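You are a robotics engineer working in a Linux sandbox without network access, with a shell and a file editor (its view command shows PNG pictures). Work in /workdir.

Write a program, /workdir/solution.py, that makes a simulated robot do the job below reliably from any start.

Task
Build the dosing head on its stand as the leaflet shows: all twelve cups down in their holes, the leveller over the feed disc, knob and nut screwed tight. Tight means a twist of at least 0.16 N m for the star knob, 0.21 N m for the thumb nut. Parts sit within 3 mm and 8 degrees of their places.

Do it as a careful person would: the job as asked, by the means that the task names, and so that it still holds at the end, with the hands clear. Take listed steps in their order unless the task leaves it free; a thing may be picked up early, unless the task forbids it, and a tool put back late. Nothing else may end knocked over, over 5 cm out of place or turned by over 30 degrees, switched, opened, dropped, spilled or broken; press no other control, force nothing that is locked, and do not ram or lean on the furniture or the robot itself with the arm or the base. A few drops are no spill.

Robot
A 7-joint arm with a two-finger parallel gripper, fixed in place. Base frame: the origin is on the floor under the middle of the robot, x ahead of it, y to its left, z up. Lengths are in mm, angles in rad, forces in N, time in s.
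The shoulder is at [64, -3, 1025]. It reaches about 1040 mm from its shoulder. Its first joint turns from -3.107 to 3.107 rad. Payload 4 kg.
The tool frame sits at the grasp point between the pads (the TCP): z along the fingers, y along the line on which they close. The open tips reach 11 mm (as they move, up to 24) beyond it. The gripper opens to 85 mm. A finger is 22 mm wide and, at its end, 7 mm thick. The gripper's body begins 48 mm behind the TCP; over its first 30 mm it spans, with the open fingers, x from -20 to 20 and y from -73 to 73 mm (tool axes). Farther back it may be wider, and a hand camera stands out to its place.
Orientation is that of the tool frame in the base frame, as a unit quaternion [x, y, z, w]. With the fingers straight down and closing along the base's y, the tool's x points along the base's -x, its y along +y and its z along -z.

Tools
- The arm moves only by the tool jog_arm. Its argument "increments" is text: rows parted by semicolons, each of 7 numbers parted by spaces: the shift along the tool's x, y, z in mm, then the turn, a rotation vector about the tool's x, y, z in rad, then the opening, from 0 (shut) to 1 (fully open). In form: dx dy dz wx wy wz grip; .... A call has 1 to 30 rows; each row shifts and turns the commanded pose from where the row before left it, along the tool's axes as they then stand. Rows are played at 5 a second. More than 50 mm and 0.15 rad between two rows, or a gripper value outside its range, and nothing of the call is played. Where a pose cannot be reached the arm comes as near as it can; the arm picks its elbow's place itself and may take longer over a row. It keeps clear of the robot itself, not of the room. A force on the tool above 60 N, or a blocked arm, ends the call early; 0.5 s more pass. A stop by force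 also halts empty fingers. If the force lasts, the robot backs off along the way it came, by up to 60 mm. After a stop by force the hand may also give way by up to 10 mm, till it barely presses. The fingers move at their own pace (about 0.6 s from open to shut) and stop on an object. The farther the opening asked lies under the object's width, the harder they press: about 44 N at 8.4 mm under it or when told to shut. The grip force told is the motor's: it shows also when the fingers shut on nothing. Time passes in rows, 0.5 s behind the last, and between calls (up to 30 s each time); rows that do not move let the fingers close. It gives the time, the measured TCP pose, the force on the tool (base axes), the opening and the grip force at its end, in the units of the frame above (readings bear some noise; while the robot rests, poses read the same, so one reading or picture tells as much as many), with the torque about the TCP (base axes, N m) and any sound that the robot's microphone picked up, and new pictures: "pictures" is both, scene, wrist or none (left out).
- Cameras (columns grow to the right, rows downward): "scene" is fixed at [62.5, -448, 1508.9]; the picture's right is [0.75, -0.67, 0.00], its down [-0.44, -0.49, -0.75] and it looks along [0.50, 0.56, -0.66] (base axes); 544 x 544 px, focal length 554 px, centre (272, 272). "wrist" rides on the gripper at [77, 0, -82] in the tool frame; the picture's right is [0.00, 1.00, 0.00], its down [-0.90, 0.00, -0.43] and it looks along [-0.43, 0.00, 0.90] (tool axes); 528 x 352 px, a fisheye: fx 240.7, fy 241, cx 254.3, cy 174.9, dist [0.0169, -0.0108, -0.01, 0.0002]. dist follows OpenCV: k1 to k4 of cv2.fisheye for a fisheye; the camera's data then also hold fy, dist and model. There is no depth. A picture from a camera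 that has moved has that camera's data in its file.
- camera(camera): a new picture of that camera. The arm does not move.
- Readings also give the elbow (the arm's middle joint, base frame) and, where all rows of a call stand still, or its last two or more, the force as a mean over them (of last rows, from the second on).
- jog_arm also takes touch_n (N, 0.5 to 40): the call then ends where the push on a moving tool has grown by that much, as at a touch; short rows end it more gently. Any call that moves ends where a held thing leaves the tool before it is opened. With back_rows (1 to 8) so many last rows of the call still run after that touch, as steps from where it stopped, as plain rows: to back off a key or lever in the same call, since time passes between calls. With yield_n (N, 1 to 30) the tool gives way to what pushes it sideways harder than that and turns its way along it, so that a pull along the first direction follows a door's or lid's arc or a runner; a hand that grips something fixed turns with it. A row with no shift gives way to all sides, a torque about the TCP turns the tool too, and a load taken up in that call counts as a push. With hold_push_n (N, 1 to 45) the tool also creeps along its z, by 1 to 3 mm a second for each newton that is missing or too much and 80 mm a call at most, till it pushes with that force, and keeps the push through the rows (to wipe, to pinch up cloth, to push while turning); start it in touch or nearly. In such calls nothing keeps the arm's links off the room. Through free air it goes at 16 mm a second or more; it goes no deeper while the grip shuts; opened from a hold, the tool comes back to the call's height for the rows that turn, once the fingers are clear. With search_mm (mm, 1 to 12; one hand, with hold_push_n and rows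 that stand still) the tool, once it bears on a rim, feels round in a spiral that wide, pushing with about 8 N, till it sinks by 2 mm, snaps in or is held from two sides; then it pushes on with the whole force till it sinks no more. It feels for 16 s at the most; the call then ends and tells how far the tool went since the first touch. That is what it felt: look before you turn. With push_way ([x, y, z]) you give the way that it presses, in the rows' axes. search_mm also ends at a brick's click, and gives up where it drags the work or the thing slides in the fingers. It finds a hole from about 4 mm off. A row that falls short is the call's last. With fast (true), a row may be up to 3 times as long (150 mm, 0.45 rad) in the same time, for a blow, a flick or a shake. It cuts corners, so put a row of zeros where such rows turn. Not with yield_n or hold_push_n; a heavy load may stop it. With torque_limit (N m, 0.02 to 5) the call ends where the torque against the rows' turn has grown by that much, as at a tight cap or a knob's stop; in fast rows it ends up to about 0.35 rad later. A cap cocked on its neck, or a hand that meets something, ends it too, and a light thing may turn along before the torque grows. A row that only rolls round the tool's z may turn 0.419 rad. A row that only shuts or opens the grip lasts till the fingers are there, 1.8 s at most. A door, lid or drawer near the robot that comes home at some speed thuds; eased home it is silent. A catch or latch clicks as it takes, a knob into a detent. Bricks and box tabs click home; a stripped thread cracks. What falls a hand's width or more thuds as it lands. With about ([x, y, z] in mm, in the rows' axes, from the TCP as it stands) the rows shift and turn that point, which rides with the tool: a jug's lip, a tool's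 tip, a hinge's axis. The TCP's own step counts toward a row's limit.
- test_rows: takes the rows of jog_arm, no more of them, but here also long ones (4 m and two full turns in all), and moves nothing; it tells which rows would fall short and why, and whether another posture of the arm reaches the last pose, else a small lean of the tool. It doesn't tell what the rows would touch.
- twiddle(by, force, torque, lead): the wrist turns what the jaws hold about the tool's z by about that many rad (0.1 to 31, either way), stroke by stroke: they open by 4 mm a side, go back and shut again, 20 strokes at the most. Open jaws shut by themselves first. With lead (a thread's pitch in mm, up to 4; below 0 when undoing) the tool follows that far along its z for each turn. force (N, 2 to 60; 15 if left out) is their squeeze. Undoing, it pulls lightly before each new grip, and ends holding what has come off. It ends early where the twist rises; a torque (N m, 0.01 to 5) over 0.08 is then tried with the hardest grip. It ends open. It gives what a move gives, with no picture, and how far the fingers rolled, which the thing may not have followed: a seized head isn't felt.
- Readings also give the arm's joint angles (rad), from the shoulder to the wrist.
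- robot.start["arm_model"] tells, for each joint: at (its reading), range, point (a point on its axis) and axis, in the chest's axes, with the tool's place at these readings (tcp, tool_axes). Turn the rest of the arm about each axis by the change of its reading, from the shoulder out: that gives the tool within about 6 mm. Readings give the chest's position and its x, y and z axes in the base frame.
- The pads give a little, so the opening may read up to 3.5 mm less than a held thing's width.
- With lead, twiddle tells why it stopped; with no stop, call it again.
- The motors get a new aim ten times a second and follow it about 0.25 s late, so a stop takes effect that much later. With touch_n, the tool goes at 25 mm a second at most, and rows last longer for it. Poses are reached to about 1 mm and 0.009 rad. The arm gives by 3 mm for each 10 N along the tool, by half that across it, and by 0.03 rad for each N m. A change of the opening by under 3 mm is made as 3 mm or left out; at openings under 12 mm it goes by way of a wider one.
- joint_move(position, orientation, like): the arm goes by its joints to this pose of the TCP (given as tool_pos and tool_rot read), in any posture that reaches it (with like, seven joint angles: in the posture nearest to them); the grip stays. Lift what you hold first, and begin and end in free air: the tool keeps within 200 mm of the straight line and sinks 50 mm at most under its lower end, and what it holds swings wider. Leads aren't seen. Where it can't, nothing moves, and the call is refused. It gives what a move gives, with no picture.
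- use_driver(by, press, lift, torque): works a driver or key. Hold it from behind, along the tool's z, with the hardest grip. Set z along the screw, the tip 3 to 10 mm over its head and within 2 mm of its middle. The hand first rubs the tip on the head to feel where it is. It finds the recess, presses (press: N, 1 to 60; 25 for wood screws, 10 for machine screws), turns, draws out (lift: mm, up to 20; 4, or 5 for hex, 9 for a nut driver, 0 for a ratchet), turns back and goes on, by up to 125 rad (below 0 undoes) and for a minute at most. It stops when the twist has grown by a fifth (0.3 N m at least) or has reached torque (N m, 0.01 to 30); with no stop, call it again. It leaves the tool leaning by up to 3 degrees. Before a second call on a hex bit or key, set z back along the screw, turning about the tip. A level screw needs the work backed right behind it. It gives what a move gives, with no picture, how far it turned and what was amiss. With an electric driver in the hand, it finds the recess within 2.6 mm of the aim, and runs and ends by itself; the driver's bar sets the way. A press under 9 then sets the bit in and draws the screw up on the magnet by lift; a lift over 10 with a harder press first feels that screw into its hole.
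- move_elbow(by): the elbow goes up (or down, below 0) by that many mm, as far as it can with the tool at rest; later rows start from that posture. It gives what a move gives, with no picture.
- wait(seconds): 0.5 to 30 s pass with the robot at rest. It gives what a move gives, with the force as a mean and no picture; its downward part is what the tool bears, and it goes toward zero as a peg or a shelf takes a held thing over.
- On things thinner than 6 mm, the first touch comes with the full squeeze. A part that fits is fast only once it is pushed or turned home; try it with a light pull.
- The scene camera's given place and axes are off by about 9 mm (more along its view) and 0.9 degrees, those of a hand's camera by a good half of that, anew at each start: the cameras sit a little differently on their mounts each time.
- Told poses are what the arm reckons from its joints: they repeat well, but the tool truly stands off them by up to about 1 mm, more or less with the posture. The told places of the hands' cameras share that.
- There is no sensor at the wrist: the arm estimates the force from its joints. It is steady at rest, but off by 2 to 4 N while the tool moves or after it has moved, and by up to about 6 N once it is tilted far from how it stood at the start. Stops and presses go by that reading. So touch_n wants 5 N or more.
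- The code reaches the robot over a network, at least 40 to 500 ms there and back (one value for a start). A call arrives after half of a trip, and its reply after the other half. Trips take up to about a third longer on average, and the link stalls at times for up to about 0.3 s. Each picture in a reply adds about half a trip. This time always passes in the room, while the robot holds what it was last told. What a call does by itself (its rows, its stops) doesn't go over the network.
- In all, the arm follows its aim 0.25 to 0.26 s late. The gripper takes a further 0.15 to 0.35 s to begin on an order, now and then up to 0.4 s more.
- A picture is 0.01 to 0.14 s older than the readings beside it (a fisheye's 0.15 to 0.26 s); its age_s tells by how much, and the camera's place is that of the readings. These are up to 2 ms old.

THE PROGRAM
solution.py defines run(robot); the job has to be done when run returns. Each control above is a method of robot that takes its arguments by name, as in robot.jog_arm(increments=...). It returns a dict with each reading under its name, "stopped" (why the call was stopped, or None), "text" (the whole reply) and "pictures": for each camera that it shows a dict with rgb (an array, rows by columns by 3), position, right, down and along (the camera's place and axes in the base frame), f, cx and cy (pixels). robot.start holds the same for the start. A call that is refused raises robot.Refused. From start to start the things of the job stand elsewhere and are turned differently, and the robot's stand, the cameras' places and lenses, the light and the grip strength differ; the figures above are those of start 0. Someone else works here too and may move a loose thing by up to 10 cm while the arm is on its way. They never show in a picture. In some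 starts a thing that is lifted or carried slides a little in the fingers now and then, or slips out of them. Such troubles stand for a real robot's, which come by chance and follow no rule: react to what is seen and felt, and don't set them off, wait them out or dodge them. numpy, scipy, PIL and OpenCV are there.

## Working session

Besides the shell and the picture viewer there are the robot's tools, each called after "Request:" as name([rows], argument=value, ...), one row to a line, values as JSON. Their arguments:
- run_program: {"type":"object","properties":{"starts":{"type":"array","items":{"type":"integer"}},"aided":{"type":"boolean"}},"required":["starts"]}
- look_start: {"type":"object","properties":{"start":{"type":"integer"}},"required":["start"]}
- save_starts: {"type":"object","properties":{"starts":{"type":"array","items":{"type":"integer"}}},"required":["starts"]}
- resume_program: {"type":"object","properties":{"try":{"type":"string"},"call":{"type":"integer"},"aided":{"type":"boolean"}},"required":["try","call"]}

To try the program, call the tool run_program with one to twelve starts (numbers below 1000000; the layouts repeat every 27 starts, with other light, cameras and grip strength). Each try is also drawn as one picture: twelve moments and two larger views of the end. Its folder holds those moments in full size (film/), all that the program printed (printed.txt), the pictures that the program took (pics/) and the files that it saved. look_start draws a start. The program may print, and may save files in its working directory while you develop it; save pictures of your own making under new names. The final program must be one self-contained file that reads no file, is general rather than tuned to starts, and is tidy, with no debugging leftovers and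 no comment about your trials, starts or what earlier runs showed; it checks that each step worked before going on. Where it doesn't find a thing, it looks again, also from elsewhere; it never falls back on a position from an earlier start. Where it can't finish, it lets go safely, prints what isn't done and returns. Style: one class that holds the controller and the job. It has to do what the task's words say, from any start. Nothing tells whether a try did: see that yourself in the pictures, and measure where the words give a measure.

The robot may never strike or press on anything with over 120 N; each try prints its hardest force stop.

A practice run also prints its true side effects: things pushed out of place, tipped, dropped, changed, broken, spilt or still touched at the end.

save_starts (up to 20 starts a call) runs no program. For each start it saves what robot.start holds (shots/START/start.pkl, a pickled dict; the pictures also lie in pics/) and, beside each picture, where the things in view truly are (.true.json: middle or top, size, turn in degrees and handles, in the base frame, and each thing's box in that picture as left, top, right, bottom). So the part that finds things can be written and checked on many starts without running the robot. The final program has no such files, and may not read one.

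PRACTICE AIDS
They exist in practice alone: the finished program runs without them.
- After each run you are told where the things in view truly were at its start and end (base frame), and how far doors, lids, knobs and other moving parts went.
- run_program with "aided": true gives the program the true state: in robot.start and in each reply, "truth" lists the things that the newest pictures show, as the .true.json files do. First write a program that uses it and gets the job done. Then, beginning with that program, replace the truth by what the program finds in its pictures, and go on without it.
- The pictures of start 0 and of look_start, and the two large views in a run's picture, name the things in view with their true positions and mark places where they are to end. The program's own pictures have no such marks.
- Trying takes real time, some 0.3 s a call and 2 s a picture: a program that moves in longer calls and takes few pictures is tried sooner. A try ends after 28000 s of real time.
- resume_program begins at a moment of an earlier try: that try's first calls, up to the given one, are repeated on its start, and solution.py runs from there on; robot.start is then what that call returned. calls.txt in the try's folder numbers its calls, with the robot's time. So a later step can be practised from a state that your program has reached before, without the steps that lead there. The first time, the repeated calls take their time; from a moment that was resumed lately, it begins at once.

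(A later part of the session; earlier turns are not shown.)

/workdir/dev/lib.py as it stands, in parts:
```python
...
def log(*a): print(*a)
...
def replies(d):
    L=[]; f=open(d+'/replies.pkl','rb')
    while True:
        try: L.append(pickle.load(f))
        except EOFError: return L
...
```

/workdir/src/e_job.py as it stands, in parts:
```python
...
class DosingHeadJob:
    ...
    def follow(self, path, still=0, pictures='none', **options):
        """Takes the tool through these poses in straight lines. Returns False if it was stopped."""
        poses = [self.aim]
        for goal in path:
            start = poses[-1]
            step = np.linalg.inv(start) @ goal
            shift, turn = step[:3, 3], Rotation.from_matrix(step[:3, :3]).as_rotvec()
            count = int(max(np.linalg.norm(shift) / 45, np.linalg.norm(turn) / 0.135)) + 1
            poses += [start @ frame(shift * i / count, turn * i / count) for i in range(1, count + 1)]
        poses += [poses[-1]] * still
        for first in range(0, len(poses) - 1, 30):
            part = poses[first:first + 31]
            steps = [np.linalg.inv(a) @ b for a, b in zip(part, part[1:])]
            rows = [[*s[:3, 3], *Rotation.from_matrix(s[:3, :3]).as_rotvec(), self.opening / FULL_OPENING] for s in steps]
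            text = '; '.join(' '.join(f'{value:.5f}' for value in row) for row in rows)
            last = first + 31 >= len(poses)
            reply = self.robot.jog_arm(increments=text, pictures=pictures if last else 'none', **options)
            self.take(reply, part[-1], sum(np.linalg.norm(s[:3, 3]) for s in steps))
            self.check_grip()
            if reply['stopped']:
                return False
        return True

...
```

```bash
cd /workdir && sed -n 430,840p src/e_job.py
```

```text
    def latest(self, kind):
        return [thing for thing in self.built if thing.kind is kind][-1]

    def homes(self, step):
        """The poses at which the step's part may end."""
        stand = self.stand.pose
        if step.place == 'spindle':
            yaw = yaw_of(stand)
            if step.kind is FEED_DISC:
                yaw += 0.7 * wrap(yaw_of(self.latest(CUP_DISC).pose) - yaw, TURN / 6)
            return [upright(stand[:3, 3] + UP * step.foot, yaw)]
        if step.place == 'post':
            axis = apply(stand, np.array([POST_OFFSET, 0, 0])) if step.kind is SLEEVE else self.latest(SLEEVE).pose[:3, 3]
            return [upright((*axis[:2], BENCH + step.foot), yaw_of(stand))]
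        centres = apply(self.latest(step.place).pose, HOLE_PITCH * unit(SIXTHS + TURN / 12))
        poses = [upright((x, y, BENCH + step.foot)) for x, y, _ in centres]
        return [p for p in poses if not any(t.kind is step.kind and gap(t.pose, p) < 15 for t in self.built)]

    def parking(self, thing, rest):
        """Poses that leave a thing on the bench as the kind rest, in easy reach and with room around."""
        taken = self.relief(0, but=thing if thing.kind.radius < 70 else None) > BENCH + 1
        room = cv2.distanceTransform((~taken).astype(np.uint8), cv2.DIST_L2, 5)
        extent, spots = extent_of(rest), []
        for radius, bearing in grid(range(380, 720, 15), np.arange(-0.9, 1.4, 0.03)):
            point = self.shoulder * (1, 1, 0) + radius * unit(bearing) + UP * BENCH
            column, row = (point[:2] - self.shoulder[:2] + self.MAP_REACH).astype(int)
            inside = self.depth_in_area(point) + 20
            space = min(room[row, column] - 6, inside + 15) - extent
            if inside > 0 and space > 0:
                spots.append((min(space, 70) - abs(radius - 540) / 8, upright(point)))
        chosen = []
        for _, spot in sorted(spots, key=lambda item: -item[0]):
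            if len(chosen) < 4 and all(gap(spot, other) > 50 for other in chosen):
                chosen.append(spot)
        turns = np.arange(24) * TURN / 24 if thing.kind.period else [0.0]
        fallen = thing.kind if thing.kind is not thing.kind.part else rest
        if fallen is not fallen.part:       # so that it is tipped sideways, which is easy on the wrist
            turns = grid((0, np.pi), np.arange(-0.6, 0.7, 0.3)).sum(1) - fallen.pivot
        change = frame(-middle_of(rest)) @ rest.body @ np.linalg.inv(thing.kind.body)
        return [upright(spot[:3, 3], self.bearing(spot[:3, 3]) + turn) @ change for spot in chosen for turn in turns]

    def judge(self, poses, hands, opening, reliefs, drop=0.0):
        """For each pose of a part and each hand on it: the cost of going straight down, and how far short to stop."""
        cloud, poses = hand_cloud(opening), np.array(poses)[:, None]
        lifted = poses.copy()
        lifted[..., 2, 3] = BENCH + self.TRAVEL_HEIGHT
        tools, raised = (poses @ hands).reshape(-1, 4, 4), (lifted @ hands).reshape(-1, 4, 4)
        costs = np.maximum(strain(self.shoulder, tools), strain(self.shoulder, raised))
        costs += 100 * ((abs(tools[:, 2, 1]) > 0.1) | (tools[:, 2, 2] > -0.4))     # fingers level, and pointing down
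        short = np.full(len(tools), 100.0)
        easy = np.flatnonzero(costs < 100)
        short[easy] = np.maximum(0, 1.5 - self.headroom(reliefs[0], tools[easy], cloud).min(-1, initial=100))
        costs += 0.4 * short + 100 * (short > drop)
        easy = np.flatnonzero(costs < 100)
        sight = np.linspace((62, 0, -62), (15, 0, 12), 12)
        for relief in reliefs[1:]:
            room = self.headroom(relief, tools[easy], np.vstack([cloud] + [sight] * 4)) + short[easy, None]
            costs[easy] += np.minimum(np.clip(1 - room, 0, 8).sum(-1) / 30, 5)
        return costs, short

    def reliefs(self, but=None):
        return [self.relief(margin, but) for margin in (2.5, 6, 12)]

    def plan_grasp(self, thing, grips, goals, drop=0.0, leans=LEANS):
        """The best grip and tool pose (in the part's frame) that suit both the part's place and one of the goals."""
        kind, reliefs = thing.kind, self.reliefs(thing)
        best, plan = 100.0, None
        for (rank, grip), lean in itertools.product(enumerate(grips), leans):
            cost = 2.0 * (lean != 0) + 2.0 * abs(lean) + 4.0 * (lean < 0) + 8 * rank
            if cost > best:
                continue
            headings = np.array(grip.headings or np.arange(48) * TURN / 48)
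            hands = np.array([grasp(grip, heading, lean) for heading in headings])
            picks = self.judge([thing.pose], hands, grip.opening, self.reliefs() if grip.askew else reliefs)[0]
            if cost + picks.min() > best:
                continue
            puts = self.judge(goals, hands, grip.release, reliefs, drop)[0].reshape(len(goals), -1)
            skews = wrap(headings, np.pi) * grip.askew
            alike = abs(wrap((headings - skews)[:, None] - headings, kind.period)) < 0.01 if kind.period else True
            costs = cost + picks + 12 * skews ** 2 + np.where(alike, puts.min(0), np.inf).min(-1)
            if costs.min() < best:
                best, plan = costs.min(), SimpleNamespace(grip=grip, hand=hands[costs.argmin()])
        log('plan', kind.name, round(best, 1), plan and (round(float(plan.hand[2, 0]), 2), plan.grip.width, plan.grip.tips))  #DEV
        return plan

    def plan_release(self, goals, drop=0.0):
        """The best goal for the held part, turned as suits the hand, and how far above it to let go."""
        if not goals:
            raise RuntimeError(f'there is no room for the {self.held.kind.name}')
        turns = np.arange(0, TURN - 0.01, self.held.kind.period or TURN / 48)
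        poses = np.array([goal @ upright((0, 0, 0), turn) for goal in goals for turn in turns])
        costs, short = self.judge(poses, np.linalg.inv(self.held.pose), self.held.grip.release, self.reliefs(), drop + 2)
        best = costs.argmin()
        log('release', poses[best][:3, 3].round(1), round(costs[best], 1), round(short[best], 1))  #DEV
        if costs[best] >= 100:
            raise RuntimeError(f'the {self.held.kind.name} cannot be put down as it is held')
        return poses[best], short[best]

    # ------------------------------------------------------------ taking and putting

    def pick(self, thing, plan):
        """Takes a thing from the bench. Returns False if it, or what stands round it, is not as expected."""
        kind = thing.kind
        self.opening = plan.grip.opening
        tool = thing.pose @ plan.hand
        view = self.look_from(tool)
        before = thing.pose
        self.update_map([view], thing.pose[:3, 3], 150)
        if not any(other is thing for other in self.loose) or any(self.short_of(part) for part, _, _ in self.lost):
            return False
        turn = yaw_of(thing.pose) - yaw_of(before)
        thing.pose = upright(thing.pose[:3, 3], yaw_of(before) + (wrap(turn, kind.period) if kind.period else 0))
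        tool = thing.pose @ plan.hand
        if self.judge([thing.pose], plan.hand, self.opening, [self.relief(1.5, thing)])[0][0] >= 100:
            return False
        if self.lower(shifted(tool, UP * (kind.height - plan.grip.tips + 14))) > 3:
            raise RuntimeError(f'the hand met something above the {kind.name}')
        close = self.look()
        thing.pose, sure = locate(close, kind, thing.pose)
        log('sure', kind.name, round(sure, 2))  #DEV
        if sure < (0.3 if kind is kind.part else 0.2):
            self.forget(thing, () if kind is kind.part else rests_of(kind.part))
            return False
        self.learn_mount([view, close], [thing])
        thing.pose = locate(close, kind, thing.pose)[0]
        log('close', (thing.pose @ plan.hand - tool)[:2, 3], round(sure, 2), self.mount[:3, 3])  #DEV
        tool = thing.pose @ plan.hand
        self.move([shifted(tool, UP * (self.aim[2, 3] - tool[2, 3] - 4))])
        if self.lower(tool) > 3.5:
            raise RuntimeError(f'the fingers met something beside the {kind.name}')
        self.set_opening(0, pictures='wrist')
        width, rests = self.reply['grip_width'], rests_of(kind.part)
        if not -4.8 < width - plan.grip.width < (FULL_OPENING if plan.grip.rough else 4.8):
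            self.set_opening(plan.grip.opening)
            flipped = any(abs(width - rest.grips[0].width) < 2.5 for rest in rests if not rest.solids)
            self.forget(thing, [rest for rest in rests if rest is not kind or rest.solids or not flipped])
            return False
        self.loose = [other for other in self.loose if other is not thing]
        self.held = SimpleNamespace(kind=kind, grip=plan.grip, pose=self.measure_grasp(thing, plan.grip))
        return True

    def measure_grasp(self, thing, grip):
        """The pose in the tool frame of a thing just gripped. It is midway between the pads."""
        view, kind = make_view(self.reply, self.mount), thing.kind
        to_tool = np.linalg.inv(view.tool)

        def centred(pose):
            return shifted(pose, -view.tool[:3, 1] * apply(to_tool @ pose, np.array([grip.x, 0, grip.tips]))[1])

        pose = centred(thing.pose)
        if grip.askew:
            pose = pose @ upright((grip.x, 0, 0), wrap(heading_of(view.tool) - yaw_of(pose), np.pi))
            tries = grid(np.arange(-25, 25.1) - grip.x, np.arange(-0.4, 0.41, 0.04))
            pose = best_of([view], kind, [pose @ upright((x, 0, 0), turn) for x, turn in tries])
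        pose = fit([view], kind, pose, upright_spread(kind, 0.6))
        log('grasp', *[apply(to_tool @ p, np.array([grip.x, 0, grip.tips])) for p in (thing.pose, pose)], support([view], kind, pose), self.reply['grip_width'])  #DEV
        return to_tool @ (pose if grip.askew else centred(pose))

    def check_hold(self, view):
        """Measures the held part afresh, as it may slide in the fingers. Returns whether it has moved much."""
        kind, pose = self.held.kind, view.tool @ self.held.pose
        slides = np.arange(-14, 4.1, 0.5)
        scores = support([view], kind, [shifted(pose, UP * slide) for slide in slides]) - 0.01 * abs(slides)
        slid = fit([view], kind, shifted(pose, UP * slides[scores.argmax()]), [0.1, 0.1, 0.7, 0, 0, 0.01 * bool(kind.period)])
        pivot = view.tool @ frame((0, 0, fingertip(self.held.grip.width) - 6))
        tilted = [pivot @ frame(turn=(0, tilt, 0)) @ np.linalg.inv(pivot) @ pose for tilt in np.arange(-0.3, 0.31, 0.06)]
        shifts = grid(np.arange(-4, 4.1), np.arange(-12, 3.1)) @ [unit(heading_of(view.tool)), UP]
        moved = best_of([view], kind, [shifted(start, shift) for start in tilted for shift in shifts])
        moved = fit([view], kind, moved, [1, 1, 1, 0.03, 0.03, 0.03 * bool(kind.period)])
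        plain, free = support([view], kind, slid)[0], support([view], kind, moved)[0]
        dislodged = free > plain + 0.25 and abs(apply(moved - slid, body_points(kind))).max() > 2.5
        log('hold', support([view], kind, pose).round(2), round(plain, 2), (slid - pose)[:3, 3], round(free, 2), (moved - pose)[:3, 3], moved[:2, 2], truth_of(self, kind, slid), round(heading_of(view.tool), 2), 'MOVED' * int(dislodged))  #DEV
        self.held.pose = np.linalg.inv(view.tool) @ (moved if dislodged else slid)
        return dislodged or abs(slid - pose)[2, 3] > 4

    def tool_for(self, pose, above=0.0):
        """The tool pose that has the held part at this pose, or that far above it."""
        return shifted(pose, UP * above) @ np.linalg.inv(self.held.pose)

    def let_go(self):
        width, self.held = self.reply['grip_width'], None
        self.set_opening(width + 9)

    def set_down(self, rest=None, trusted=True):
        """Puts the held part on a free spot of the bench: as it was taken, or tipped into the kind rest.

        Unless it stands upright and is trusted to, it is looked at afresh before it is taken again.
        """
        kind, trusted = self.held.kind, trusted and not self.held.grip.rough
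        thing = make_thing(kind, self.tool @ self.held.pose)
        thing.pose, above = self.plan_release(self.parking(thing, rest or kind), self.SET_DOWN_DROP)
        self.travel(self.tool_for(thing.pose))
        if self.check_hold(self.look()):
            self.travel(self.tool_for(thing.pose))
        if self.lower(self.tool_for(thing.pose, above - 1), touch=6) > 11:
            raise RuntimeError(f'the {kind.name} met something above the bench')
        self.let_go()
        if kind is kind.part and not rest and trusted:
            self.loose.append(thing)
        else:
            self.lost.append((kind.part, centre_of(thing), rests_of(kind.part)))

    def shift(self, thing, rest=None):
        """Takes a thing and sets it down in easy reach. Returns False if there is no way to hold it for that."""
        goals = self.parking(thing, rest or thing.kind)
        grips = thing.kind.grips + ([] if rest else rough_grips(thing.kind))
        plan = goals and self.plan_grasp(thing, grips, goals, self.SET_DOWN_DROP)
        if plan and self.pick(thing, plan):
            self.set_down(rest)
        return bool(plan)

    def acquire(self, step):
        """Gets the step's part into the hand, held so that it can be fitted.

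        A fallen part is first stood up, an awkward one is set down nearer, and a crowded one is given room.
        """
        for _ in range(14):
            thing = self.find(step.kind)
            if thing.kind is not step.kind:
                if self.shift(thing, thing.kind.righted):
                    continue
            elif on_bench(thing):
                leans = [0.0] if step.plumb else self.LEANS
                plan = self.plan_grasp(thing, step.kind.grips, self.homes(step), step.drop, leans)
                if plan and self.pick(thing, plan):
                    return
                if plan:
                    continue
            near = sorted(self.loose, key=lambda other: gap(other.pose, thing.pose) - other.kind.radius * (other is not thing) / 2)
            if not any(self.shift(other) for other in near if gap(other.pose, thing.pose) - other.kind.radius < 90):
                self.forget(thing, rests_of(step.kind))
                raise RuntimeError(f'the {thing.kind.name} cannot be gripped where it is')
        raise RuntimeError(f'the {step.kind.name} could not be taken')

    # ------------------------------------------------------------ fitting

    def measure_disc(self, view, kind):
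        """Fits a disc on the spindle, with the cups that it carries, to a picture. This also tells the spindle's axis."""
        disc, model = self.latest(kind), top_of(kind)
        cups = [t for t in self.built if t.kind is (WIDE_CUP if kind is CUP_DISC else NARROW_CUP)]
        for cup in cups:
            centre = (np.linalg.inv(disc.pose) @ cup.pose)[:3, 3]
            free = np.linalg.norm(model.edges[:, :2] - centre[:2], axis=1) > cup.kind.radius + 1
            model.edges = np.vstack([model.edges[free], top_of(cup.kind).edges + (*centre, 0, 0, 0)])
        if self.held:
            view = without(view, [apply(view.tool @ self.held.pose, 1.05 * body_points(self.held.kind))])
        pose = fit([view], model, disc.pose, [1, 1, 0, 0, 0, 0.03], (4, 2.5, 1.5, 1.5))
        log('disc', pose[:2, 3], np.degrees(yaw_of(pose)).round(1), support([view], model, pose))  #DEV
        if support([view], model, pose)[0] > 0.45:
            for thing in cups:
                thing.pose = pose @ np.linalg.inv(disc.pose) @ thing.pose
            disc.pose = pose
            self.axes.append(pose[:2, 3])
            self.stand.pose[:2, 3] = np.mean(self.axes, axis=0)

    def line_up(self, step):
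        """Carries the held part to just over its place. Returns its pose when home, and how far above that to let go."""
        ahead = step.entry - step.foot
        for _ in range(3):
            home, above = self.plan_release(self.homes(step), step.drop)
            self.travel(self.tool_for(home))
            self.lower(self.tool_for(home, ahead + 12))
            view = self.look()
            if not self.check_hold(view):
                break
            if step.plumb:
                raise RuntimeError(f'the {step.kind.name} has shifted in the fingers')
        if step.place not in ('spindle', 'post'):
            self.measure_disc(view, step.place)
            home = upright(min(self.homes(step), key=lambda hole: gap(hole, home))[:3, 3], yaw_of(home))
        for height in (6, 3.5):
            self.move([self.tool_for(home, ahead + height)])
        log('entry', (self.tool @ self.held.pose - home)[:3, 3])  #DEV
        return home, above

    def height_over(self, pose):
        return (self.tool @ self.held.pose - pose)[2, 3]

    def feel_in(self, step, home, above):
        """Gets a part that bears on a rim to go in, by small shifts and turns. Returns the pose at which it did."""
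        stuck = self.tool[2, 3]
        if lean_of(self.tool) < 0.06 and step.kind.radius < 70 and step.place in ('spindle', 'post'):
            self.follow([], still=3, hold_push_n=9, search_mm=4)
            shift = (self.tool @ self.held.pose - home)[:3, 3] * (1, 1, 0)
            log('search', shift, self.height_over(home), self.reply['stopped'])  #DEV
            if self.tool[2, 3] < stuck - 3:
                return shifted(home, shift * min(1, 1.5 / np.linalg.norm(shift)))
        self.move([shifted(self.aim, UP * 3)])
        self.check_hold(self.look())
        height = self.height_over(home)
        turns = [(0, 0, turn) for turn in (0.03, -0.03, 0.06, -0.06) if step.kind in (CUP_DISC, FEED_DISC, LEVELLER)]
        rings = ((1.1, 6), (2.2, 10), (3.3, 14)) if step.place in ('spindle', 'post') else ((1.3, 6),)
        shifts = [radius * unit(angle) for radius, count in rings for angle in np.arange(count) * TURN / count]
        for x, y, turn in [(0, 0, 0)] + turns + shifts:
            trial = upright(home[:3, 3] + (x, y, 0), yaw_of(home) + turn)
            self.move([shifted(self.aim, UP * (self.tool_for(trial, height) - self.aim)[2, 3]), self.tool_for(trial, height)])
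            self.follow([self.tool_for(trial, max(height - 9, above))], touch_n=7)
            if self.height_over(home) < max(height - 6.5, self.deep_enough(step, above)):
                log('probe', round(x, 1), round(y, 1), turn)  #DEV
                return trial
        raise RuntimeError(f'the {step.kind.name} does not go in')

    @staticmethod
    def deep_enough(step, above):
        """The height over its home under which a part has gone in as far as it can be brought."""
        return max(above + 3, step.inside)

    def insert(self, step):
        """Carries the held part to its place and lowers it in. Returns its pose when home."""
        home, above = self.line_up(step)
        pose = home
        for _ in range(4):
            self.lower(self.tool_for(pose, above))
            if self.deep_enough(step, above) < self.height_over(home) < step.entry - step.foot - 4:
                self.lower(self.tool_for(pose, above), touch=13)
            log('lowered', round(self.height_over(home), 1), round(above, 1))  #DEV
            if self.height_over(home) < self.deep_enough(step, above):
                return home
            pose = self.feel_in(step, pose, above)
        raise RuntimeError(f'the {step.kind.name} does not go home')

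    def tighten(self):
        """Screws the held part down until the twist rises, and once more to be sure. Returns whether it did."""
        self.held, stops = None, 0
        for _ in range(10):
            self.take(self.robot.twiddle(by=25, force=15, torque=self.TWIST, lead=self.THREAD_PITCH))
            self.opening = min(self.reply['grip_width'], FULL_OPENING)
            stops = stops + 1 if 'twist' in (self.reply['stopped'] or '') else 0
            log('twiddle', self.reply['tool_pos'], self.reply.get('fingers rolled'), self.reply['stopped'])  #DEV
            if stops == 2 or 'nothing' in (self.reply['stopped'] or ''):
                break
        return stops == 2

    def standing_proud(self, view, thing):
        """How far a fitted part is above its place, going by its top face; None if it does not show."""
        kind = thing.kind
        moves = grid((-1, 0, 1), (-1, 0, 1), np.arange(-3, 30.1), np.arange(0, kind.period, 0.1) if kind is KNOB else [0])
        poses = [shifted(thing.pose @ upright((0, 0, 0), move[3]), move[:3]) for move in moves]
        scores = support([view], top_of(kind), poses) - 0.03 * abs(moves[:, :2]).sum(1)
        best, seated = scores.argmax(), scores[moves[:, 2] < 2.5].max()
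        log('proud', moves[best], scores[best].round(2), seated.round(2), truth_of(self, kind, thing.pose))  #DEV
        if scores[best] < 0.3:
            return None
        return 0.0 if seated > scores[best] - 0.08 else moves[best, 2]

    def install(self, step):
        """Fits the step's part and sees that it is home."""
        self.acquire(step)
        thing, grip = make_thing(step.kind, self.insert(step)), self.held.grip
        tight = self.tighten() if step.kind in (KNOB, NUT) else self.let_go()
        tips = self.aim[2, 3] - fingertip(grip.width) * np.cos(lean_of(self.aim))
        self.move([shifted(self.aim, UP * max(thing.pose[2, 3] + step.kind.height + 22 - tips, 10))])
        view = self.look()
        proud = self.standing_proud(view, thing)
        if proud is None:
            self.opening = FULL_OPENING
            proud = self.standing_proud(self.look_from(self.vantage(thing.pose[:3, 3] * (1, 1, 0) + UP * BENCH)), thing)
        if proud is None:
            self.lost.append((step.kind, thing.pose[:3, 3], rests_of(step.kind)))
            raise RuntimeError(f'the {step.kind.name} is not in its place')
        if step.kind in (KNOB, NUT) and (proud or not tight):
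            self.faults.append(f'tightening the {step.kind.name}')
        elif proud:
            self.loose.append(make_thing(step.kind, shifted(thing.pose, UP * proud)))
            raise RuntimeError(f'the {step.kind.name} stands {proud:.0f} mm proud')
        self.built.append(thing)
        self.steps.pop(0)
        self.letdowns.clear()
        if step.kind in (CUP_DISC, FEED_DISC):
            self.measure_disc(view, step.kind)
        if step.kind is SLEEVE:
            log('sleeve', thing.pose[:2, 3], locate(view, top_of(SLEEVE), thing.pose)[0][:2, 3])  #DEV
            thing.pose = locate(view, top_of(SLEEVE), thing.pose)[0]

    def persist(self, action, tries):
        """Does an action, and after a setback does it again, beginning with empty fingers."""
        for _ in range(tries):
            try:
                if self.held:
                    self.set_down(trusted=False)
                action()
                return True
            except (RuntimeError, self.robot.Refused) as setback:
                print(f'Setback: {setback}.')
                log('SETBACK', setback)  #DEV
        return False

    def stand_clear(self):
        """Goes up and back from the work."""
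        bearing = self.bearing(self.tool[:3, 3])
        self.travel(self.eye_at(self.shoulder * (1, 1, 0) + 450 * unit(bearing) + UP * (BENCH + 350), bearing, 0.0))

    def work(self):
        going = self.persist(self.survey, 2)
        while going and self.steps:
            log('STEP', self.steps[0].kind.name, self.reply['clock'])  #DEV
            going = self.persist(lambda: self.install(self.steps[0]), 7)
        if not self.persist(self.stand_clear, 2) and self.held:
            self.lower(shifted(self.aim, -UP * 300))
            self.let_go()
            self.persist(self.stand_clear, 1)
        undone = self.faults + [step.kind.name for step in self.steps]
        print(f'Not done: {", ".join(undone)}.' if undone else 'The dosing head is built.')


def run(robot):
    DosingHeadJob(robot).work()
```

```bash
cd /workdir && cat dev/sum.sh dev/build.sh dev/hook.py dev/lib.py dev/off.py dev/mk.sh dev/exp_slip.py dev/ed.py; ls runs/032_start31 runs/032_start31/pics | head -30; ls /tmp/s.py
```

```text
#!/bin/bash
# short summary of unusual events in runs
for d in "$@"; do echo "== $d"; grep -E '^(mount|SETB|DROP|perched|forget|search|probe|END|  !)|MOVED' $d/log.txt | grep -v 'first touch' | cut -c1-170; done
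#!/bin/bash
cd /workdir
if [ "$1" = final ]; then cat src/*.py | grep -v '#DEV' > solution.py; else cat src/*.py dev/hook.py > solution.py; fi
python3 -m py_compile solution.py && wc -l solution.py


# ================= development hook (not part of the final program)
import pickle as _pk, time as _tm
np.set_printoptions(suppress=True, precision=2, linewidth=250)
_LOG = []
def log(*a):
    with open('log.txt', 'a') as f: print(*a, file=f)
def truth_of(job, kind, pose, view=None):
    c = apply(pose @ kind.body, UP * kind.part.height / 2 + ((-27, 0, 0) if kind.part is LEVELLER else (0, 0, 0)))
    T = [t for t in getattr(job.robot, 'truth', []) if kind.part.name in t['name']]
    if not T: return ''
    t = min(T, key=lambda t: np.linalg.norm(np.array(t['centre']) - c))
    return 'true-believed %s tilt %s' % ((np.array(t['centre']) - c).round(1), t.get('tilt'))
class _Spy:
    def __init__(s, r): s._r = r; s.start = r.start; s.Refused = r.Refused; s.n = 0; s.pics = 0; s.truth = []; s.last = {}
    def __getattr__(s, name):
        f = getattr(s._r, name)
        def call(**k):
            r = f(**k); s.n += 1
            d = {**getattr(s, 'last', {}), **{a: b for a, b in r.items() if a not in ('pictures', 'text')}}; s.last = {a: b for a, b in d.items() if a != 'truth'}
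            if r.get('pictures'):
                s.pics += 1; s.truth = r.get('truth', [])
                d['pictures'] = {c: {a: b for a, b in p.items() if a != 'rgb'} for c, p in r['pictures'].items()}; d['pic'] = s.pics
                log('  [pic %d call %d]' % (s.pics, s.n))
            d['args'] = k; d['call'] = s.n; d['name'] = name
            with open('replies.pkl', 'ab') as g: _pk.dump(d, g)
            extra = [l for l in r['text'].split('\n') if l.split(':')[0] not in ('clock', 'tool_pos', 'tool_rot', 'ft_force', 'torque', 'grip_width', 'grasp_force', 'joint angles', 'elbow', 'chest position', 'chest axes', 'mean force', "joints allow a turn about the tool's z of", 'fingers rolled', 'strokes') and 'changed by as much' not in l and 'twist at' not in l]
            if extra and name not in ('camera', 'wait'): log('  ! call', s.n, r.get('clock'), r.get('tool_pos'), r.get('grip_width'), extra)
            return r
        return call
def _snap(job):
    pack = lambda t: (t.kind.name, t.pose.copy(), t.score)
    return dict(mount=job.mount, stand=job.stand and job.stand.pose.copy(), leaflet=job.leaflet, work_area=job.work_area, shoulder=job.shoulder,
                loose=[pack(t) for t in job.loose], built=[pack(t) for t in job.built], left=len(job.steps), pic=job.robot.pics, call=job.robot.n)
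class _Job(DosingHeadJob):
    snaps = None
    def _keep(s, tag, **more):
        s.snaps = (s.snaps or []) + [dict(_snap(s), tag=tag, **more)]; _pk.dump(s.snaps, open('snaps.pkl', 'wb'))
    def survey(s):
        super().survey(); s._keep('survey')
    def search_stand(s, part, **k):
        try: super().search_stand(part, **k)
        finally: s._keep('stand', n=3, part=part.name)
    def recognise(s, views, rests, middle, reach):
        s._keep('recognise', n=len(views), rests=[k.name for k in rests], middle=middle, reach=reach); super().recognise(views, rests, middle, reach)
def run(robot):
    t = _tm.process_time(); job = _Job(_Spy(robot)); job.work(); _pk.dump(_snap(job), open('state.pkl', 'wb')); log('END cpu', round(_tm.process_time() - t), 'left', len(job.steps))
import sys,glob,pickle,json,time
exec(''.join(open(f).read() for f in sorted(glob.glob('/workdir/src/*.py'))))
def V(f,mount=np.eye(4)):
    r=pickle.load(open(f,'rb')); v=make_view(r,mount); v.reply=r; v.name=f.split('/')[-1][:-4]; return v
def save(f,rgb): cv2.imwrite(f,np.ascontiguousarray(np.clip(rgb,0,255).astype(np.uint8)[:,:,::-1]))
def tile(ims,cols):
    ims=list(ims)
    while len(ims)%cols: ims.append(ims[0]*0)
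    return np.vstack([np.hstack(ims[i:i+cols]) for i in range(0,len(ims),cols)])
def over(v,kind,pose,size=380,pad=10,txt=None):
    e=outline(kind,pose,v.camera[:3,3]); uv=project(v,apply(pose,e[:,:3])); m=(uv.min(0)+uv.max(0))/2; h=(uv.max(0)-uv.min(0)).max()/2+pad; sc=size/(2*h)
    im=cv2.warpAffine(np.clip(v.image,0,255).astype(np.uint8),np.array([[sc,0,size/2-m[0]*sc],[0,sc,size/2-m[1]*sc]]),(size,size),flags=cv2.INTER_CUBIC)
    ok=sample(v.clear,uv)>.99
    for u,o in zip((uv-m)*sc+size/2,ok): cv2.circle(im,(int(u[0]*16),int(u[1]*16)),18,(255,0,255) if o else (0,255,255),-1,cv2.LINE_AA,4)
    cv2.putText(im,txt or getattr(v,'name',''),(4,16),0,.5,(255,255,0),1); return im
np.set_printoptions(suppress=True,precision=2,linewidth=220)
def log(*a): print(*a)
def truth_of(*a): return ''
def replies(d):
    L=[]; f=open(d+'/replies.pkl','rb')
    while True:
        try: L.append(pickle.load(f))
        except EOFError: return L
def P(d,n,mount=np.eye(4),L=None):
    r=[r for r in (L or replies(d)) if r.get('pic')==n][0]
    r['pictures']['wrist']['rgb']=cv2.imread(sorted(glob.glob(d+'/pics/*_wrist.png'),key=lambda f:int(f.split('/')[-1].split('_')[0]))[n])[:,:,::-1].copy(); v=make_view(r,mount); v.reply=r; v.name=str(n); return v

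def state(d):
    return pickle.load(open(d+'/state.pkl','rb'))
def picks(d):
    """(kind name, [pic far, pic close, pic grasp]) from a run's log"""
    out=[]; pics=[]; name=None
    for l in open(d+'/log.txt'):
        if l.startswith('STEP'): name=' '.join(l.split()[1:-1])
        if l.startswith('  [pic'): pics.append(int(l.split()[1]))
        if l.startswith('grasp'): out.append((name,pics[-3:]))
    return out
KINDS={k.name:k for k,_ in COUNTS}
exec(open('/workdir/dev/lib.py').read())
class Fake:
    Refused=Exception
    def __init__(s,n): s.start=pickle.load(open(f'/workdir/shots/{n}/start.pkl','rb'))
def job_for(n):
    return DosingHeadJob(Fake(n))
mk () 
{ 
    ( cat src/*.py dev/hook.py;
    echo "$1";
    cat dev/exp_drop.py ) > solution.py;
    python3 -m py_compile solution.py
}
mko () 
{ 
    ( cat src/*.py dev/hook.py;
    echo "$1";
    cat dev/exp_over.py ) > solution.py;
    python3 -m py_compile solution.py
}
mks () 
{ 
    ( cat src/*.py dev/hook.py;
    echo "$1";
    cat dev/exp_slip.py ) > solution.py;
    python3 -m py_compile solution.py
}
# practice only: on the first carry of chosen steps the fingers open over or near the stand; the normal recovery follows
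class _Drop(_Job):
    done=set()
    def install(s, step):
        if len(STEPS)-len(s.steps)>max(WHICH): s.steps=[]; return
        super().install(step)
    def line_up(s, step):
        n=len(STEPS)-len(s.steps)
        if n in WHICH and n not in s.done:
            s.done.add(n); rng=s.rng; home=s.plan_release(s.homes(step),step.drop)[0]
            a=s.bearing(s.stand.pose[:3,3])+np.pi+rng.uniform(-2,2); r=rng.uniform(*RADII)
            at=upright(s.stand.pose[:3,3]+r*unit(a),yaw_of(home))
            if RADII[1]==0: s.travel(s.tool_for(home)); s.lower(s.tool_for(home,step.entry-step.foot+rng.uniform(2,12)))
            else: s.travel(s.aloft(s.tool_for(at),s.cloud()))
            held=s.held; s.held=None; s.set_opening(min(85,held.grip.width+30)); s.set_opening(0); log('DROPPED',step.kind.name,round(r)); s.held=held
            if s.reply['grip_width']>held.grip.width-8: s.held=None; s.set_opening(60); s.held=held; s.reply={**s.reply,'grip_width':0}
            s.check_grip()
        return super().line_up(step)
def run(robot):
    t=_tm.process_time(); job=_Drop(_Spy(robot)); job.rng=np.random.default_rng(int(_tm.time()*1000)%100000); job.work(); _pk.dump(_snap(job), open('state.pkl', 'wb')); log('END cpu', round(_tm.process_time() - t), 'left', len(job.steps))
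def sub(f,a,b):
    s=open(f).read(); assert s.count(a)==1,(f,a,s.count(a)); open(f,'w').write(s.replace(a,b))
def between(f,a,b,new):
    s=open(f).read(); assert s.count(a)==1,(f,a,s.count(a)); i=s.index(a); j=s.index(b,i+1); open(f,'w').write(s[:i]+new+s[j:])
A,B,C,D,J=('/workdir/src/'+n for n in ('a_head.py','b_shapes.py','c_hand.py','d_vision.py','e_job.py'))
runs/032_start31:
calls.txt
film
film.png
log.txt
pics
printed.txt
replies.pkl
snaps.pkl
solution.py
state.pkl

runs/032_start31/pics:
000_scene.json
000_scene.png
000_wrist.json
000_wrist.png
005_wrist.json
005_wrist.png
009_wrist.json
009_wrist.png
012_wrist.json
012_wrist.png
016_wrist.json
016_wrist.png
019_wrist.json
019_wrist.png
023_wrist.json
023_wrist.png
027_wrist.json
/tmp/s.py
```

```bash
cd /workdir && grep -vE "^(route|close|grasp|sure|seen|entry|release|disc)" runs/032_start31/log.txt | cut -c1-260 | tail -90
```

```text
  [pic 152 call 564]
  [pic 153 call 567]
  [pic 154 call 570]
perched [('slanting wide cup', [-26.0, 45.0, 29.0], 0.41, (0.43, 0.17, array([0.53]))), ('upturned wide cup', [54.0, -1.0, 44.0], 0.36, (0.43, 0.03, array([0.47]))), ('slanting wide cup', [-22.0, 42.0, 36.0], 0.36, (0.48, 0.03, array([0.54])))] 
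plan slanting wide cup 14.3 (0.39, 35, np.float64(22.12832406505929))
  [pic 155 call 573]
  [pic 156 call 576]
  [pic 157 call 579]
forget slanting wide cup [636. 156.]
  [pic 158 call 584]
  [pic 159 call 587]
  [pic 160 call 590]
recognise [('toppled wide cup', [627.0, -3.0], 0.23, (0.29, 0.87)), ('toppled wide cup', [733.0, 90.0], 0.23, (0.29, 0.82)), ('toppled wide cup', [735.0, 117.0], 0.23, (0.3, 0.77))] 
  [pic 161 call 593]
  [pic 162 call 596]
  [pic 163 call 599]
perched [('upturned wide cup', [54.0, -1.0, 44.0], 0.37, (0.45, 0.06, array([0.49]))), ('slanting wide cup', [55.0, -1.0, 31.0], 0.36, (0.43, 0.05, array([0.46]))), ('slanting wide cup', [-25.0, -45.0, 29.0], 0.35, (0.42, 0.06, array([0.51])))] 
  [pic 164 call 602]
  [pic 165 call 605]
  [pic 166 call 608]
  [pic 167 call 611]
  [pic 168 call 614]
  [pic 169 call 617]
  [pic 170 call 620]
  [pic 171 call 623]
  [pic 172 call 626]
  [pic 173 call 629]
  [pic 174 call 632]
  [pic 175 call 635]
forget narrow cup [689. -23.]
recognise [('toppled wide cup', [630.0, -15.0], 0.18, (0.21, 0.88)), ('toppled wide cup', [154.0, 201.0], 0.14, (0.21, 0.87)), ('toppled wide cup', [549.0, 154.0], 0.14, (0.15, 0.9))] 
  [pic 176 call 638]
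  [pic 177 call 641]
  [pic 178 call 644]
perched [('slanting wide cup', [57.0, -1.0, 26.0], 0.37, (0.44, 0.05, array([0.58]))), ('slanting wide cup', [52.0, -1.0, 29.0], 0.35, (0.41, 0.09, array([0.46]))), ('upturned wide cup', [55.0, 2.0, 45.0], 0.33, (0.41, 0.13, array([0.45])))] 
plan slanting wide cup 3.5 (0.0, 35, np.float64(16.12832406505929))
  [pic 179 call 647]
  [pic 180 call 650]
  [pic 181 call 653]
  [pic 182 call 657]
hold [0.24] 0.26 [ 0.02 -0.01  0.53] 0.25 [-2.52  1.72  0.07] [ 0.51 -0.21]  -0.36 
SETBACK the slanting wide cup met something above the bench
  [pic 183 call 663]
hold [0.27] 0.32 [-0.    0.01  0.85] 0.34 [ 0.11  0.27 -0.97] [-0.18  0.06]  -0.33 
  [pic 184 call 670]
  [pic 185 call 673]
  [pic 186 call 676]
recognise [('wide cup', [553.0, 369.0], 0.74, (0.82, 0.86)), ('toppled wide cup', [728.0, 192.0], 0.18, (0.27, 0.77)), ('toppled wide cup', [592.0, 150.0], 0.09, (0.13, 0.73))] 
plan wide cup 6.9 (0.0, 38, 17)
  [pic 187 call 679]
  [pic 188 call 682]
  [pic 189 call 685]
  ! call 688 1602.3 [645.7, 254.4, 915.8] 68.0 ['heard: thud']
DROPPED wide cup 145
SETBACK the wide cup slipped out of the fingers
  [pic 190 call 692]
  [pic 191 call 695]
  [pic 192 call 698]
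recognise [('upturned wide cup', [687.0, 298.0], 0.58, (0.7, 0.81)), ('toppled wide cup', [735.0, 110.0], 0.29, (0.37, 0.87)), ('toppled wide cup', [736.0, 82.0], 0.17, (0.27, 0.65))] 
plan upturned wide cup 4.3 (0.78, 31, 13)
  [pic 193 call 701]
  [pic 194 call 704]
  [pic 195 call 707]
  [pic 196 call 711]
hold [0.68] 0.68 [ 0.14 -0.5   0.06] 0.8 [ 1.03 -4.19 -0.02] [-0.29  0.94]  1.87 
  [pic 197 call 717]
  [pic 198 call 720]
  [pic 199 call 723]
recognise [('toppled wide cup', [506.0, 308.0], 0.56, (0.59, 0.92)), ('toppled wide cup', [373.0, 162.0], 0.11, (0.3, 0.32)), ('toppled wide cup', [319.0, 333.0], 0.07, (0.17, 0.44))] 
plan toppled wide cup 3.9 (0.56, 35, 9.5)
  [pic 200 call 726]
  [pic 201 call 729]
  [pic 202 call 732]
  [pic 203 call 736]
hold [0.7] 0.69 [ 0.03  0.11 -0.03] 0.46 [ 0.84 -2.27  0.84] [-0.29  0.95]  1.87 
  [pic 204 call 742]
  [pic 205 call 745]
  [pic 206 call 748]
recognise [('wide cup', [510.0, 308.0], 0.76, (0.83, 0.88)), ('toppled wide cup', [722.0, 192.0], 0.21, (0.29, 0.85)), ('toppled wide cup', [731.0, 129.0], 0.15, (0.24, 0.68))] 
plan wide cup 7.0 (0.0, 38, 17)
  [pic 207 call 751]
  [pic 208 call 754]
  [pic 209 call 757]
  [pic 210 call 762]
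hold [0.78] 0.78 [ 0.01 -0.    0.15] 0.83 [-0.3   1.58 -0.8 ] [ 0.01 -0.04]  -1.18 
lowered 10.6 10.9
  [pic 211 call 769]
proud [0. 0. 0. 0.] 0.89 0.89 
STEP dose spacer 1786.2
END cpu 576 left 0
```

```bash
cd /workdir && grep -vE "^(route|close|grasp|sure|seen|entry|release|disc|  \[pic|hold|plan)" runs/032_start31/log.txt | cut -c1-230 | head -75; cat runs/032_start31/printed.txt
```

```text
unwound [448.8, 158.6, 1100.0] [0.374, 0.257, -0.012, 1.386, 0.002, 1.501, 0.002]
stand [(0.7222701907157898, array([[  1. ,   0. ,   0. , 667.1],
       [  0. ,   1. ,   0. , 118.1],
       [  0. ,   0. ,   1. , 740. ],
       [  0. ,   0. ,   0. ,   1. ]]))]
calibrated [665.03 110.47 740.  ] -1.573670261894749 [2.87 3.89 0.45] [0.8]
leaflet [(0.7985990047454834, array([841.9 , 167.91]), np.float64(-7.00623046568066))]
mount 50 [3.33 1.5  2.64] [665.1  110.41]
STEP thrust bush 80.7
lowered 2.2 0.0
proud [ 1. -1.  4.  0.] 0.49 0.49 true-believed [-0.1 -1.4  0. ] tilt 0
STEP cup disc 130.5
lowered 0.2 0.0
proud [0. 0. 0. 0.] 0.85 0.85 true-believed [-0.1 -0.4  0. ] tilt 0
STEP wide cup 165.5
forget wide cup [590. 522.]
forget wide cup [697. 452.]
  ! call 106 191.6 [503.3, 45.0, 914.9] 67.6 ['heard: thud']
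DROPPED wide cup 169
SETBACK the wide cup slipped out of the fingers
recognise [('upturned wide cup', [610.0, -21.0], 0.41, (0.51, 0.86)), ('toppled wide cup', [530.0, -108.0], 0.34, (0.46, 0.75)), ('toppled wide cup', [767.0, 65.0], 0.16, (0.23, 0.83))] true-believed [-1.3  1.   6.2] tilt 160
recognise [('toppled wide cup', [601.0, -271.0], 0.5, (0.54, 0.92)), ('toppled wide cup', [532.0, -104.0], 0.26, (0.33, 0.86)), ('toppled wide cup', [439.0, -149.0], 0.22, (0.29, 0.87))] true-believed [-0.2 -1.   0.3] tilt 81
recognise [('wide cup', [618.0, -269.0], 0.68, (0.82, 0.76)), ('upturned wide cup', [618.0, -266.0], 0.45, (0.65, 0.58)), ('toppled wide cup', [618.0, -296.0], 0.3, (0.33, 0.91))] true-believed [-0.1 -0.3  0.2] tilt 0
lowered 9.2 8.8
proud [ 0.  0. -1.  0.] 0.92 0.92 true-believed [-0.4 -0.3 -0.8] tilt 1
STEP wide cup 388.7
  ! call 206 413.3 [593.2, 6.1, 914.9] 68.8 ['heard: thud']
DROPPED wide cup 125
SETBACK the wide cup slipped out of the fingers
recognise [('wide cup', [594.0, 7.0], 0.42, (0.46, 0.85)), ('upturned wide cup', [590.0, 7.0], 0.34, (0.36, 0.91)), ('toppled wide cup', [593.0, -19.0], 0.33, (0.36, 0.91))] true-believed [ 0.1 -0.6 10.2] tilt 0
forget post sleeve [462.   6.]
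lowered 7.3 6.8
proud [0. 0. 0. 0.] 0.9 0.9 true-believed [-1.  -0.7  0.2] tilt 0
STEP wide cup 478.0
  ! call 250 500.8 [585.2, -87.9, 915.2] 68.0 ['heard: thud']
DROPPED wide cup 214
SETBACK the wide cup slipped out of the fingers
recognise [('upturned wide cup', [635.0, -30.0], 0.52, (0.71, 0.69)), ('toppled wide cup', [539.0, 65.0], 0.49, (0.62, 0.87)), ('toppled wide cup', [433.0, -148.0], 0.3, (0.37, 0.86))] 
recognise [('toppled wide cup', [628.0, 344.0], 0.55, (0.58, 0.93)), ('toppled wide cup', [736.0, 99.0], 0.14, (0.23, 0.65)), ('toppled wide cup', [376.0, 267.0], 0.11, (0.28, 0.31))] true-believed [ 0.2 -1.   0.3] tilt 81
forget wide cup [556. 220.]
recognise [('toppled wide cup', [514.0, 375.0], 0.6, (0.63, 0.94)), ('toppled wide cup', [605.0, 191.0], 0.27, (0.35, 0.87)), ('toppled wide cup', [722.0, 201.0], 0.15, (0.21, 0.84))] true-believed [-0.4 -0.9  0.3] tilt 81
recognise [('wide cup', [650.0, 308.0], 0.73, (0.8, 0.89)), ('toppled wide cup', [541.0, 220.0], 0.25, (0.31, 0.83)), ('toppled wide cup', [736.0, 90.0], 0.2, (0.27, 0.85))] true-believed [ 0.3 -0.6  0.2] tilt 0
lowered 7.1 6.3
proud [ 0.  0. -2.  0.] 0.9 0.9 true-believed [ 0.2 -1.7  0.2] tilt 0
STEP wide cup 741.2
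  ! call 369 763.7 [597.3, 16.5, 915.4] 68.0 ['heard: thud']
DROPPED wide cup 116
SETBACK the wide cup slipped out of the fingers
recognise [('toppled wide cup', [629.0, 2.0], 0.28, (0.31, 0.91)), ('toppled wide cup', [684.0, 214.0], 0.15, (0.19, 0.91)), ('toppled wide cup', [704.0, 278.0], 0.15, (0.2, 0.94))] true-believed [-4.1  0.9 11.3] tilt 90
perched [('slanting wide cup', [27.0, 49.0, 27.0], 0.4, (0.46, 0.06, array([0.57]))), ('slanting wide cup', [-54.0, 3.0, 28.0], 0.36, (0.46, 0.09, array([0.53]))), ('upturned wide cup', [55.0, -1.0, 44.0], 0.36, (0.43, 0.04, array
SETBACK the slanting wide cup met something above the bench
recognise [('wide cup', [561.0, 355.0], 0.73, (0.83, 0.83)), ('toppled wide cup', [540.0, 136.0], 0.15, (0.23, 0.71)), ('toppled wide cup', [374.0, 264.0], 0.11, (0.26, 0.48))] true-believed [-0.2 -0.8  0.2] tilt 0
lowered 6.6 6.2
proud [0. 0. 0. 0.] 0.89 0.89 true-believed [-0.  -0.5  0.2] tilt 0
STEP wide cup 946.5
  ! call 454 969.0 [567.8, 253.7, 915.7] 68.4 ['heard: thud, thud']
  ! call 455 971.0 [567.8, 253.7, 915.7] 0.0 ['heard: thud, thud']
DROPPED wide cup 173
SETBACK the wide cup slipped out of the fingers
recognise [('toppled wide cup', [563.0, 32.0], 0.18, (0.23, 0.93)), ('toppled wide cup', [731.0, 148.0], 0.16, (0.22, 0.82)), ('toppled wide cup', [367.0, 293.0], 0.13, (0.31, 0.49))] 
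perched [('slanting wide cup', [-54.0, 1.0, 28.0], 0.38, (0.46, 0.08, array([0.58]))), ('slanting wide cup', [57.0, 3.0, 25.0], 0.38, (0.45, 0.06, array([0.63]))), ('upturned wide cup', [54.0, -1.0, 43.0], 0.38, (0.44, 0.04, array
lowered 11.5 11.0
proud [0. 0. 0. 0.] 0.89 0.89 
STEP wide cup 1078.1
recognise [('toppled wide cup', [631.0, -12.0], 0.2, (0.23, 0.88)), ('toppled wide cup', [593.0, 59.0], 0.2, (0.23, 0.86)), ('toppled wide cup', [737.0, 82.0], 0.18, (0.2, 0.95))] 
perched [('slanting wide cup', [-55.0, 0.0, 27.0], 0.41, (0.49, 0.11, array([0.59]))), ('slanting wide cup', [-25.0, -46.0, 28.0], 0.38, (0.45, 0.11, array([0.54]))), ('slanting wide cup', [-27.0, 49.0, 30.0], 0.38, (0.46, 0.05, a
forget slanting wide cup [610. 110.]
recognise [('toppled wide cup', [628.0, -1.0], 0.24, (0.29, 0.9)), ('toppled wide cup', [599.0, 99.0], 0.23, (0.46, 0.29)), ('toppled wide cup', [733.0, 88.0], 0.22, (0.27, 0.88))] 
forget narrow cup [682. -24.]
perched [('slanting wide cup', [-26.0, 45.0, 29.0], 0.41, (0.43, 0.17, array([0.53]))), ('upturned wide cup', [54.0, -1.0, 44.0], 0.36, (0.43, 0.03, array([0.47]))), ('slanting wide cup', [-22.0, 42.0, 36.0], 0.36, (0.48, 0.03, ar
forget slanting wide cup [636. 156.]
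recognise [('toppled wide cup', [627.0, -3.0], 0.23, (0.29, 0.87)), ('toppled wide cup', [733.0, 90.0], 0.23, (0.29, 0.82)), ('toppled wide cup', [735.0, 117.0], 0.23, (0.3, 0.77))] 
perched [('upturned wide cup', [54.0, -1.0, 44.0], 0.37, (0.45, 0.06, array([0.49]))), ('slanting wide cup', [55.0, -1.0, 31.0], 0.36, (0.43, 0.05, array([0.46]))), ('slanting wide cup', [-25.0, -45.0, 29.0], 0.35, (0.42, 0.06, ar
forget narrow cup [689. -23.]
recognise [('toppled wide cup', [630.0, -15.0], 0.18, (0.21, 0.88)), ('toppled wide cup', [154.0, 201.0], 0.14, (0.21, 0.87)), ('toppled wide cup', [549.0, 154.0], 0.14, (0.15, 0.9))] 
Setback: the wide cup slipped out of the fingers.
Setback: the wide cup slipped out of the fingers.
Setback: the wide cup slipped out of the fingers.
Setback: the wide cup slipped out of the fingers.
Setback: the slanting wide cup met something above the bench.
Setback: the wide cup slipped out of the fingers.
Setback: the slanting wide cup met something above the bench.
Setback: the wide cup slipped out of the fingers.
The dosing head is built.
```

View /workdir/runs/032_start31/film.png

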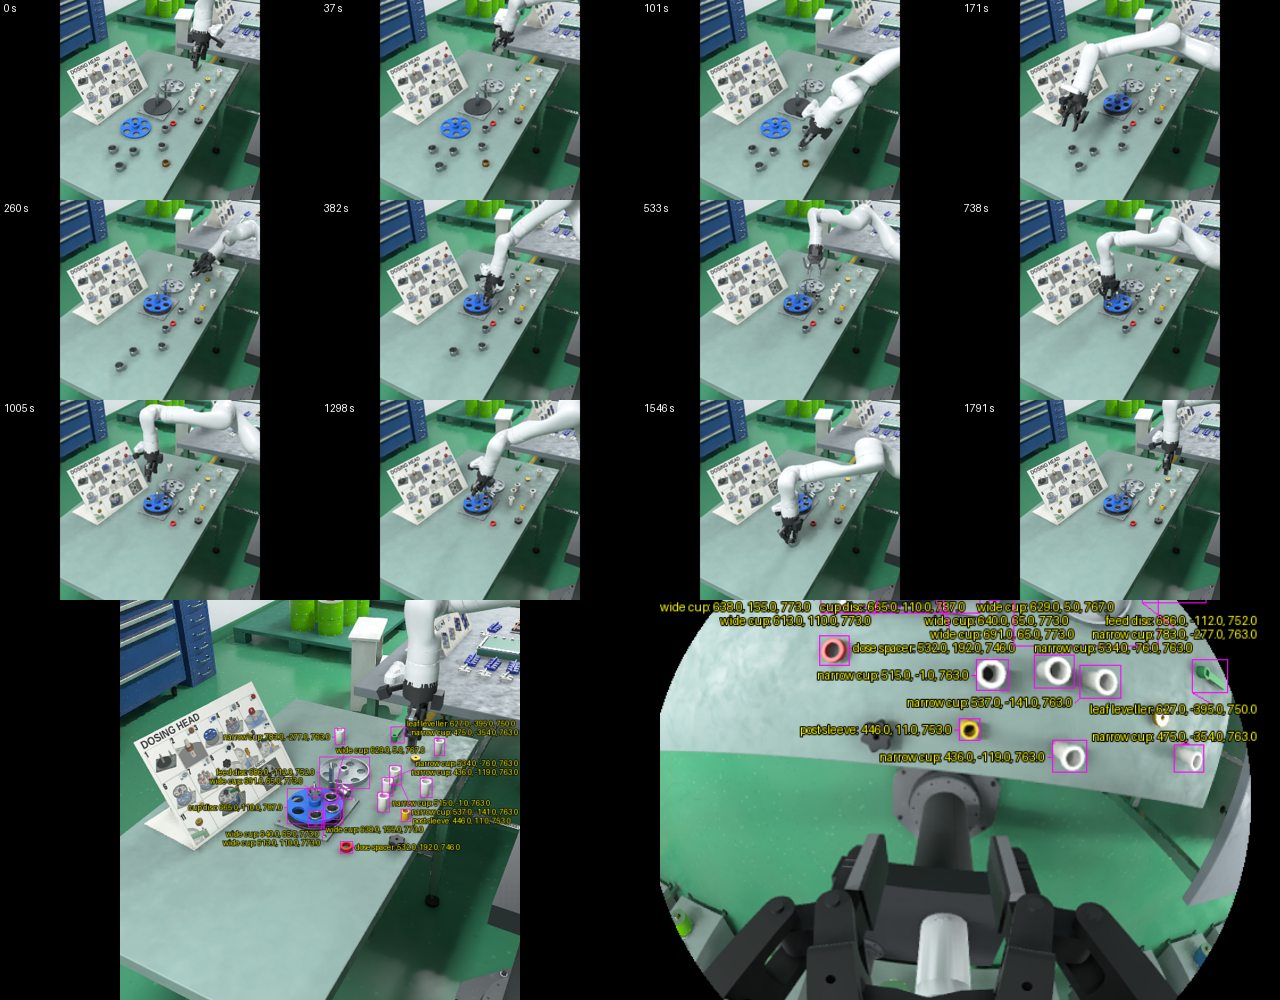

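```bash
cd /workdir && cat > /tmp/slips.py <<'E'
exec(open('/workdir/dev/lib.py').read())
import os
for d in sorted(glob.glob('runs/0*')):
    n=int(d[5:8])
    if n<13 or n in (17,18,19,21,28,29,30,31,32) or not os.path.exists(d+'/replies.pkl'): continue
    L=replies(d)
    st=[l for l in open(d+'/log.txt') if l.startswith('calibrated')]
    if not st: continue
    sx=np.array(st[0].split('[')[1].split(']')[0].split(),float)
    grab=None; carries=0; out=[]
    for a,b in zip(L,L[1:]):
        if b['name']!='jog_arm' and b['name']!='wait': continue
        shut=b['name']=='jog_arm' and float(b['args']['increments'].split(';')[-1].split()[-1])==0
        if shut and grab is None and b['grip_width']>8: grab=b; carries+=1
        elif grab is not None and b['name']=='jog_arm' and not shut: grab=None
        elif grab is not None and b['grip_width']<5:
            g,p,q=(np.array(r['tool_pos']) for r in (grab,a,b))
            out.append('w%.0f t %.1f-%.1f way %.0f-%.0f up %.0f-%.0f stand %.0f-%.0f'%(grab['grip_width'],a['clock']-grab['clock'],b['clock']-grab['clock'],np.hypot(*(p-g)[:2]),np.hypot(*(q-g)[:2]),(p-g)[2],(q-g)[2],np.hypot(*(p-sx)[:2]),np.hypot(*(q-sx)[:2]))); grab=None
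    print(d[5:],carries,*out,sep=' | ')
E
python3 /tmp/slips.py
```

```text
013_start0 | 17
014_start1 | 20
014_start11 | 21
014_start2 | 20
014_start3 | 21
015_start15 | 10
015_start24 | 18
015_start4 | 20
015_start5 | 20
015_start6 | 21
015_start7 | 22
020_start12 | 14 | w32 t 0.0-1.6 way 0-1 up 0-120 stand 240-239 | w38 t 0.0-1.6 way 0-1 up 0-112 stand 395-396 | w38 t 0.0-1.4 way 0-1 up 0-128 stand 169-169
020_start24 | 19 | w18 t 1.9-3.5 way 1-140 up 136-136 stand 347-226
020_start8 | 21
022_start10 | 20
022_start12 | 23
022_start15 | 27 | w32 t 2.0-3.3 way 1-61 up 137-135 stand 217-157 | w37 t 1.5-4.4 way 1-47 up 67-75 stand 329-292 | w28 t 0.0-1.8 way 0-1 up 0-111 stand 257-257
022_start24 | 25
024_start24 | 27 | w37 t 1.4-3.4 way 1-247 up 64-64 stand 400-159 | w32 t 1.8-3.6 way 2-183 up 136-136 stand 371-190
025_start13 | 21
025_start14 | 26 | w38 t 1.5-2.2 way 1-16 up 137-136 stand 222-206 | w32 t 1.7-3.6 way 1-244 up 137-134 stand 400-161
025_start16 | 24 | w38 t 0.0-2.0 way 0-1 up 0-136 stand 164-164
025_start9 | 21
026_start17 | 22
026_start18 | 20
026_start19 | 20
026_start20 | 25 | w38 t 0.0-1.9 way 0-1 up 0-110 stand 166-167
026_start21 | 23 | w38 t 1.3-2.0 way 0-9 up 64-64 stand 525-516
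027_start22 | 21
027_start23 | 20
027_start25 | 16
027_start26 | 23 | w37 t 0.0-1.9 way 0-1 up 0-82 stand 147-146 | w32 t 2.1-5.1 way 1-369 up 137-135 stand 441-71
```

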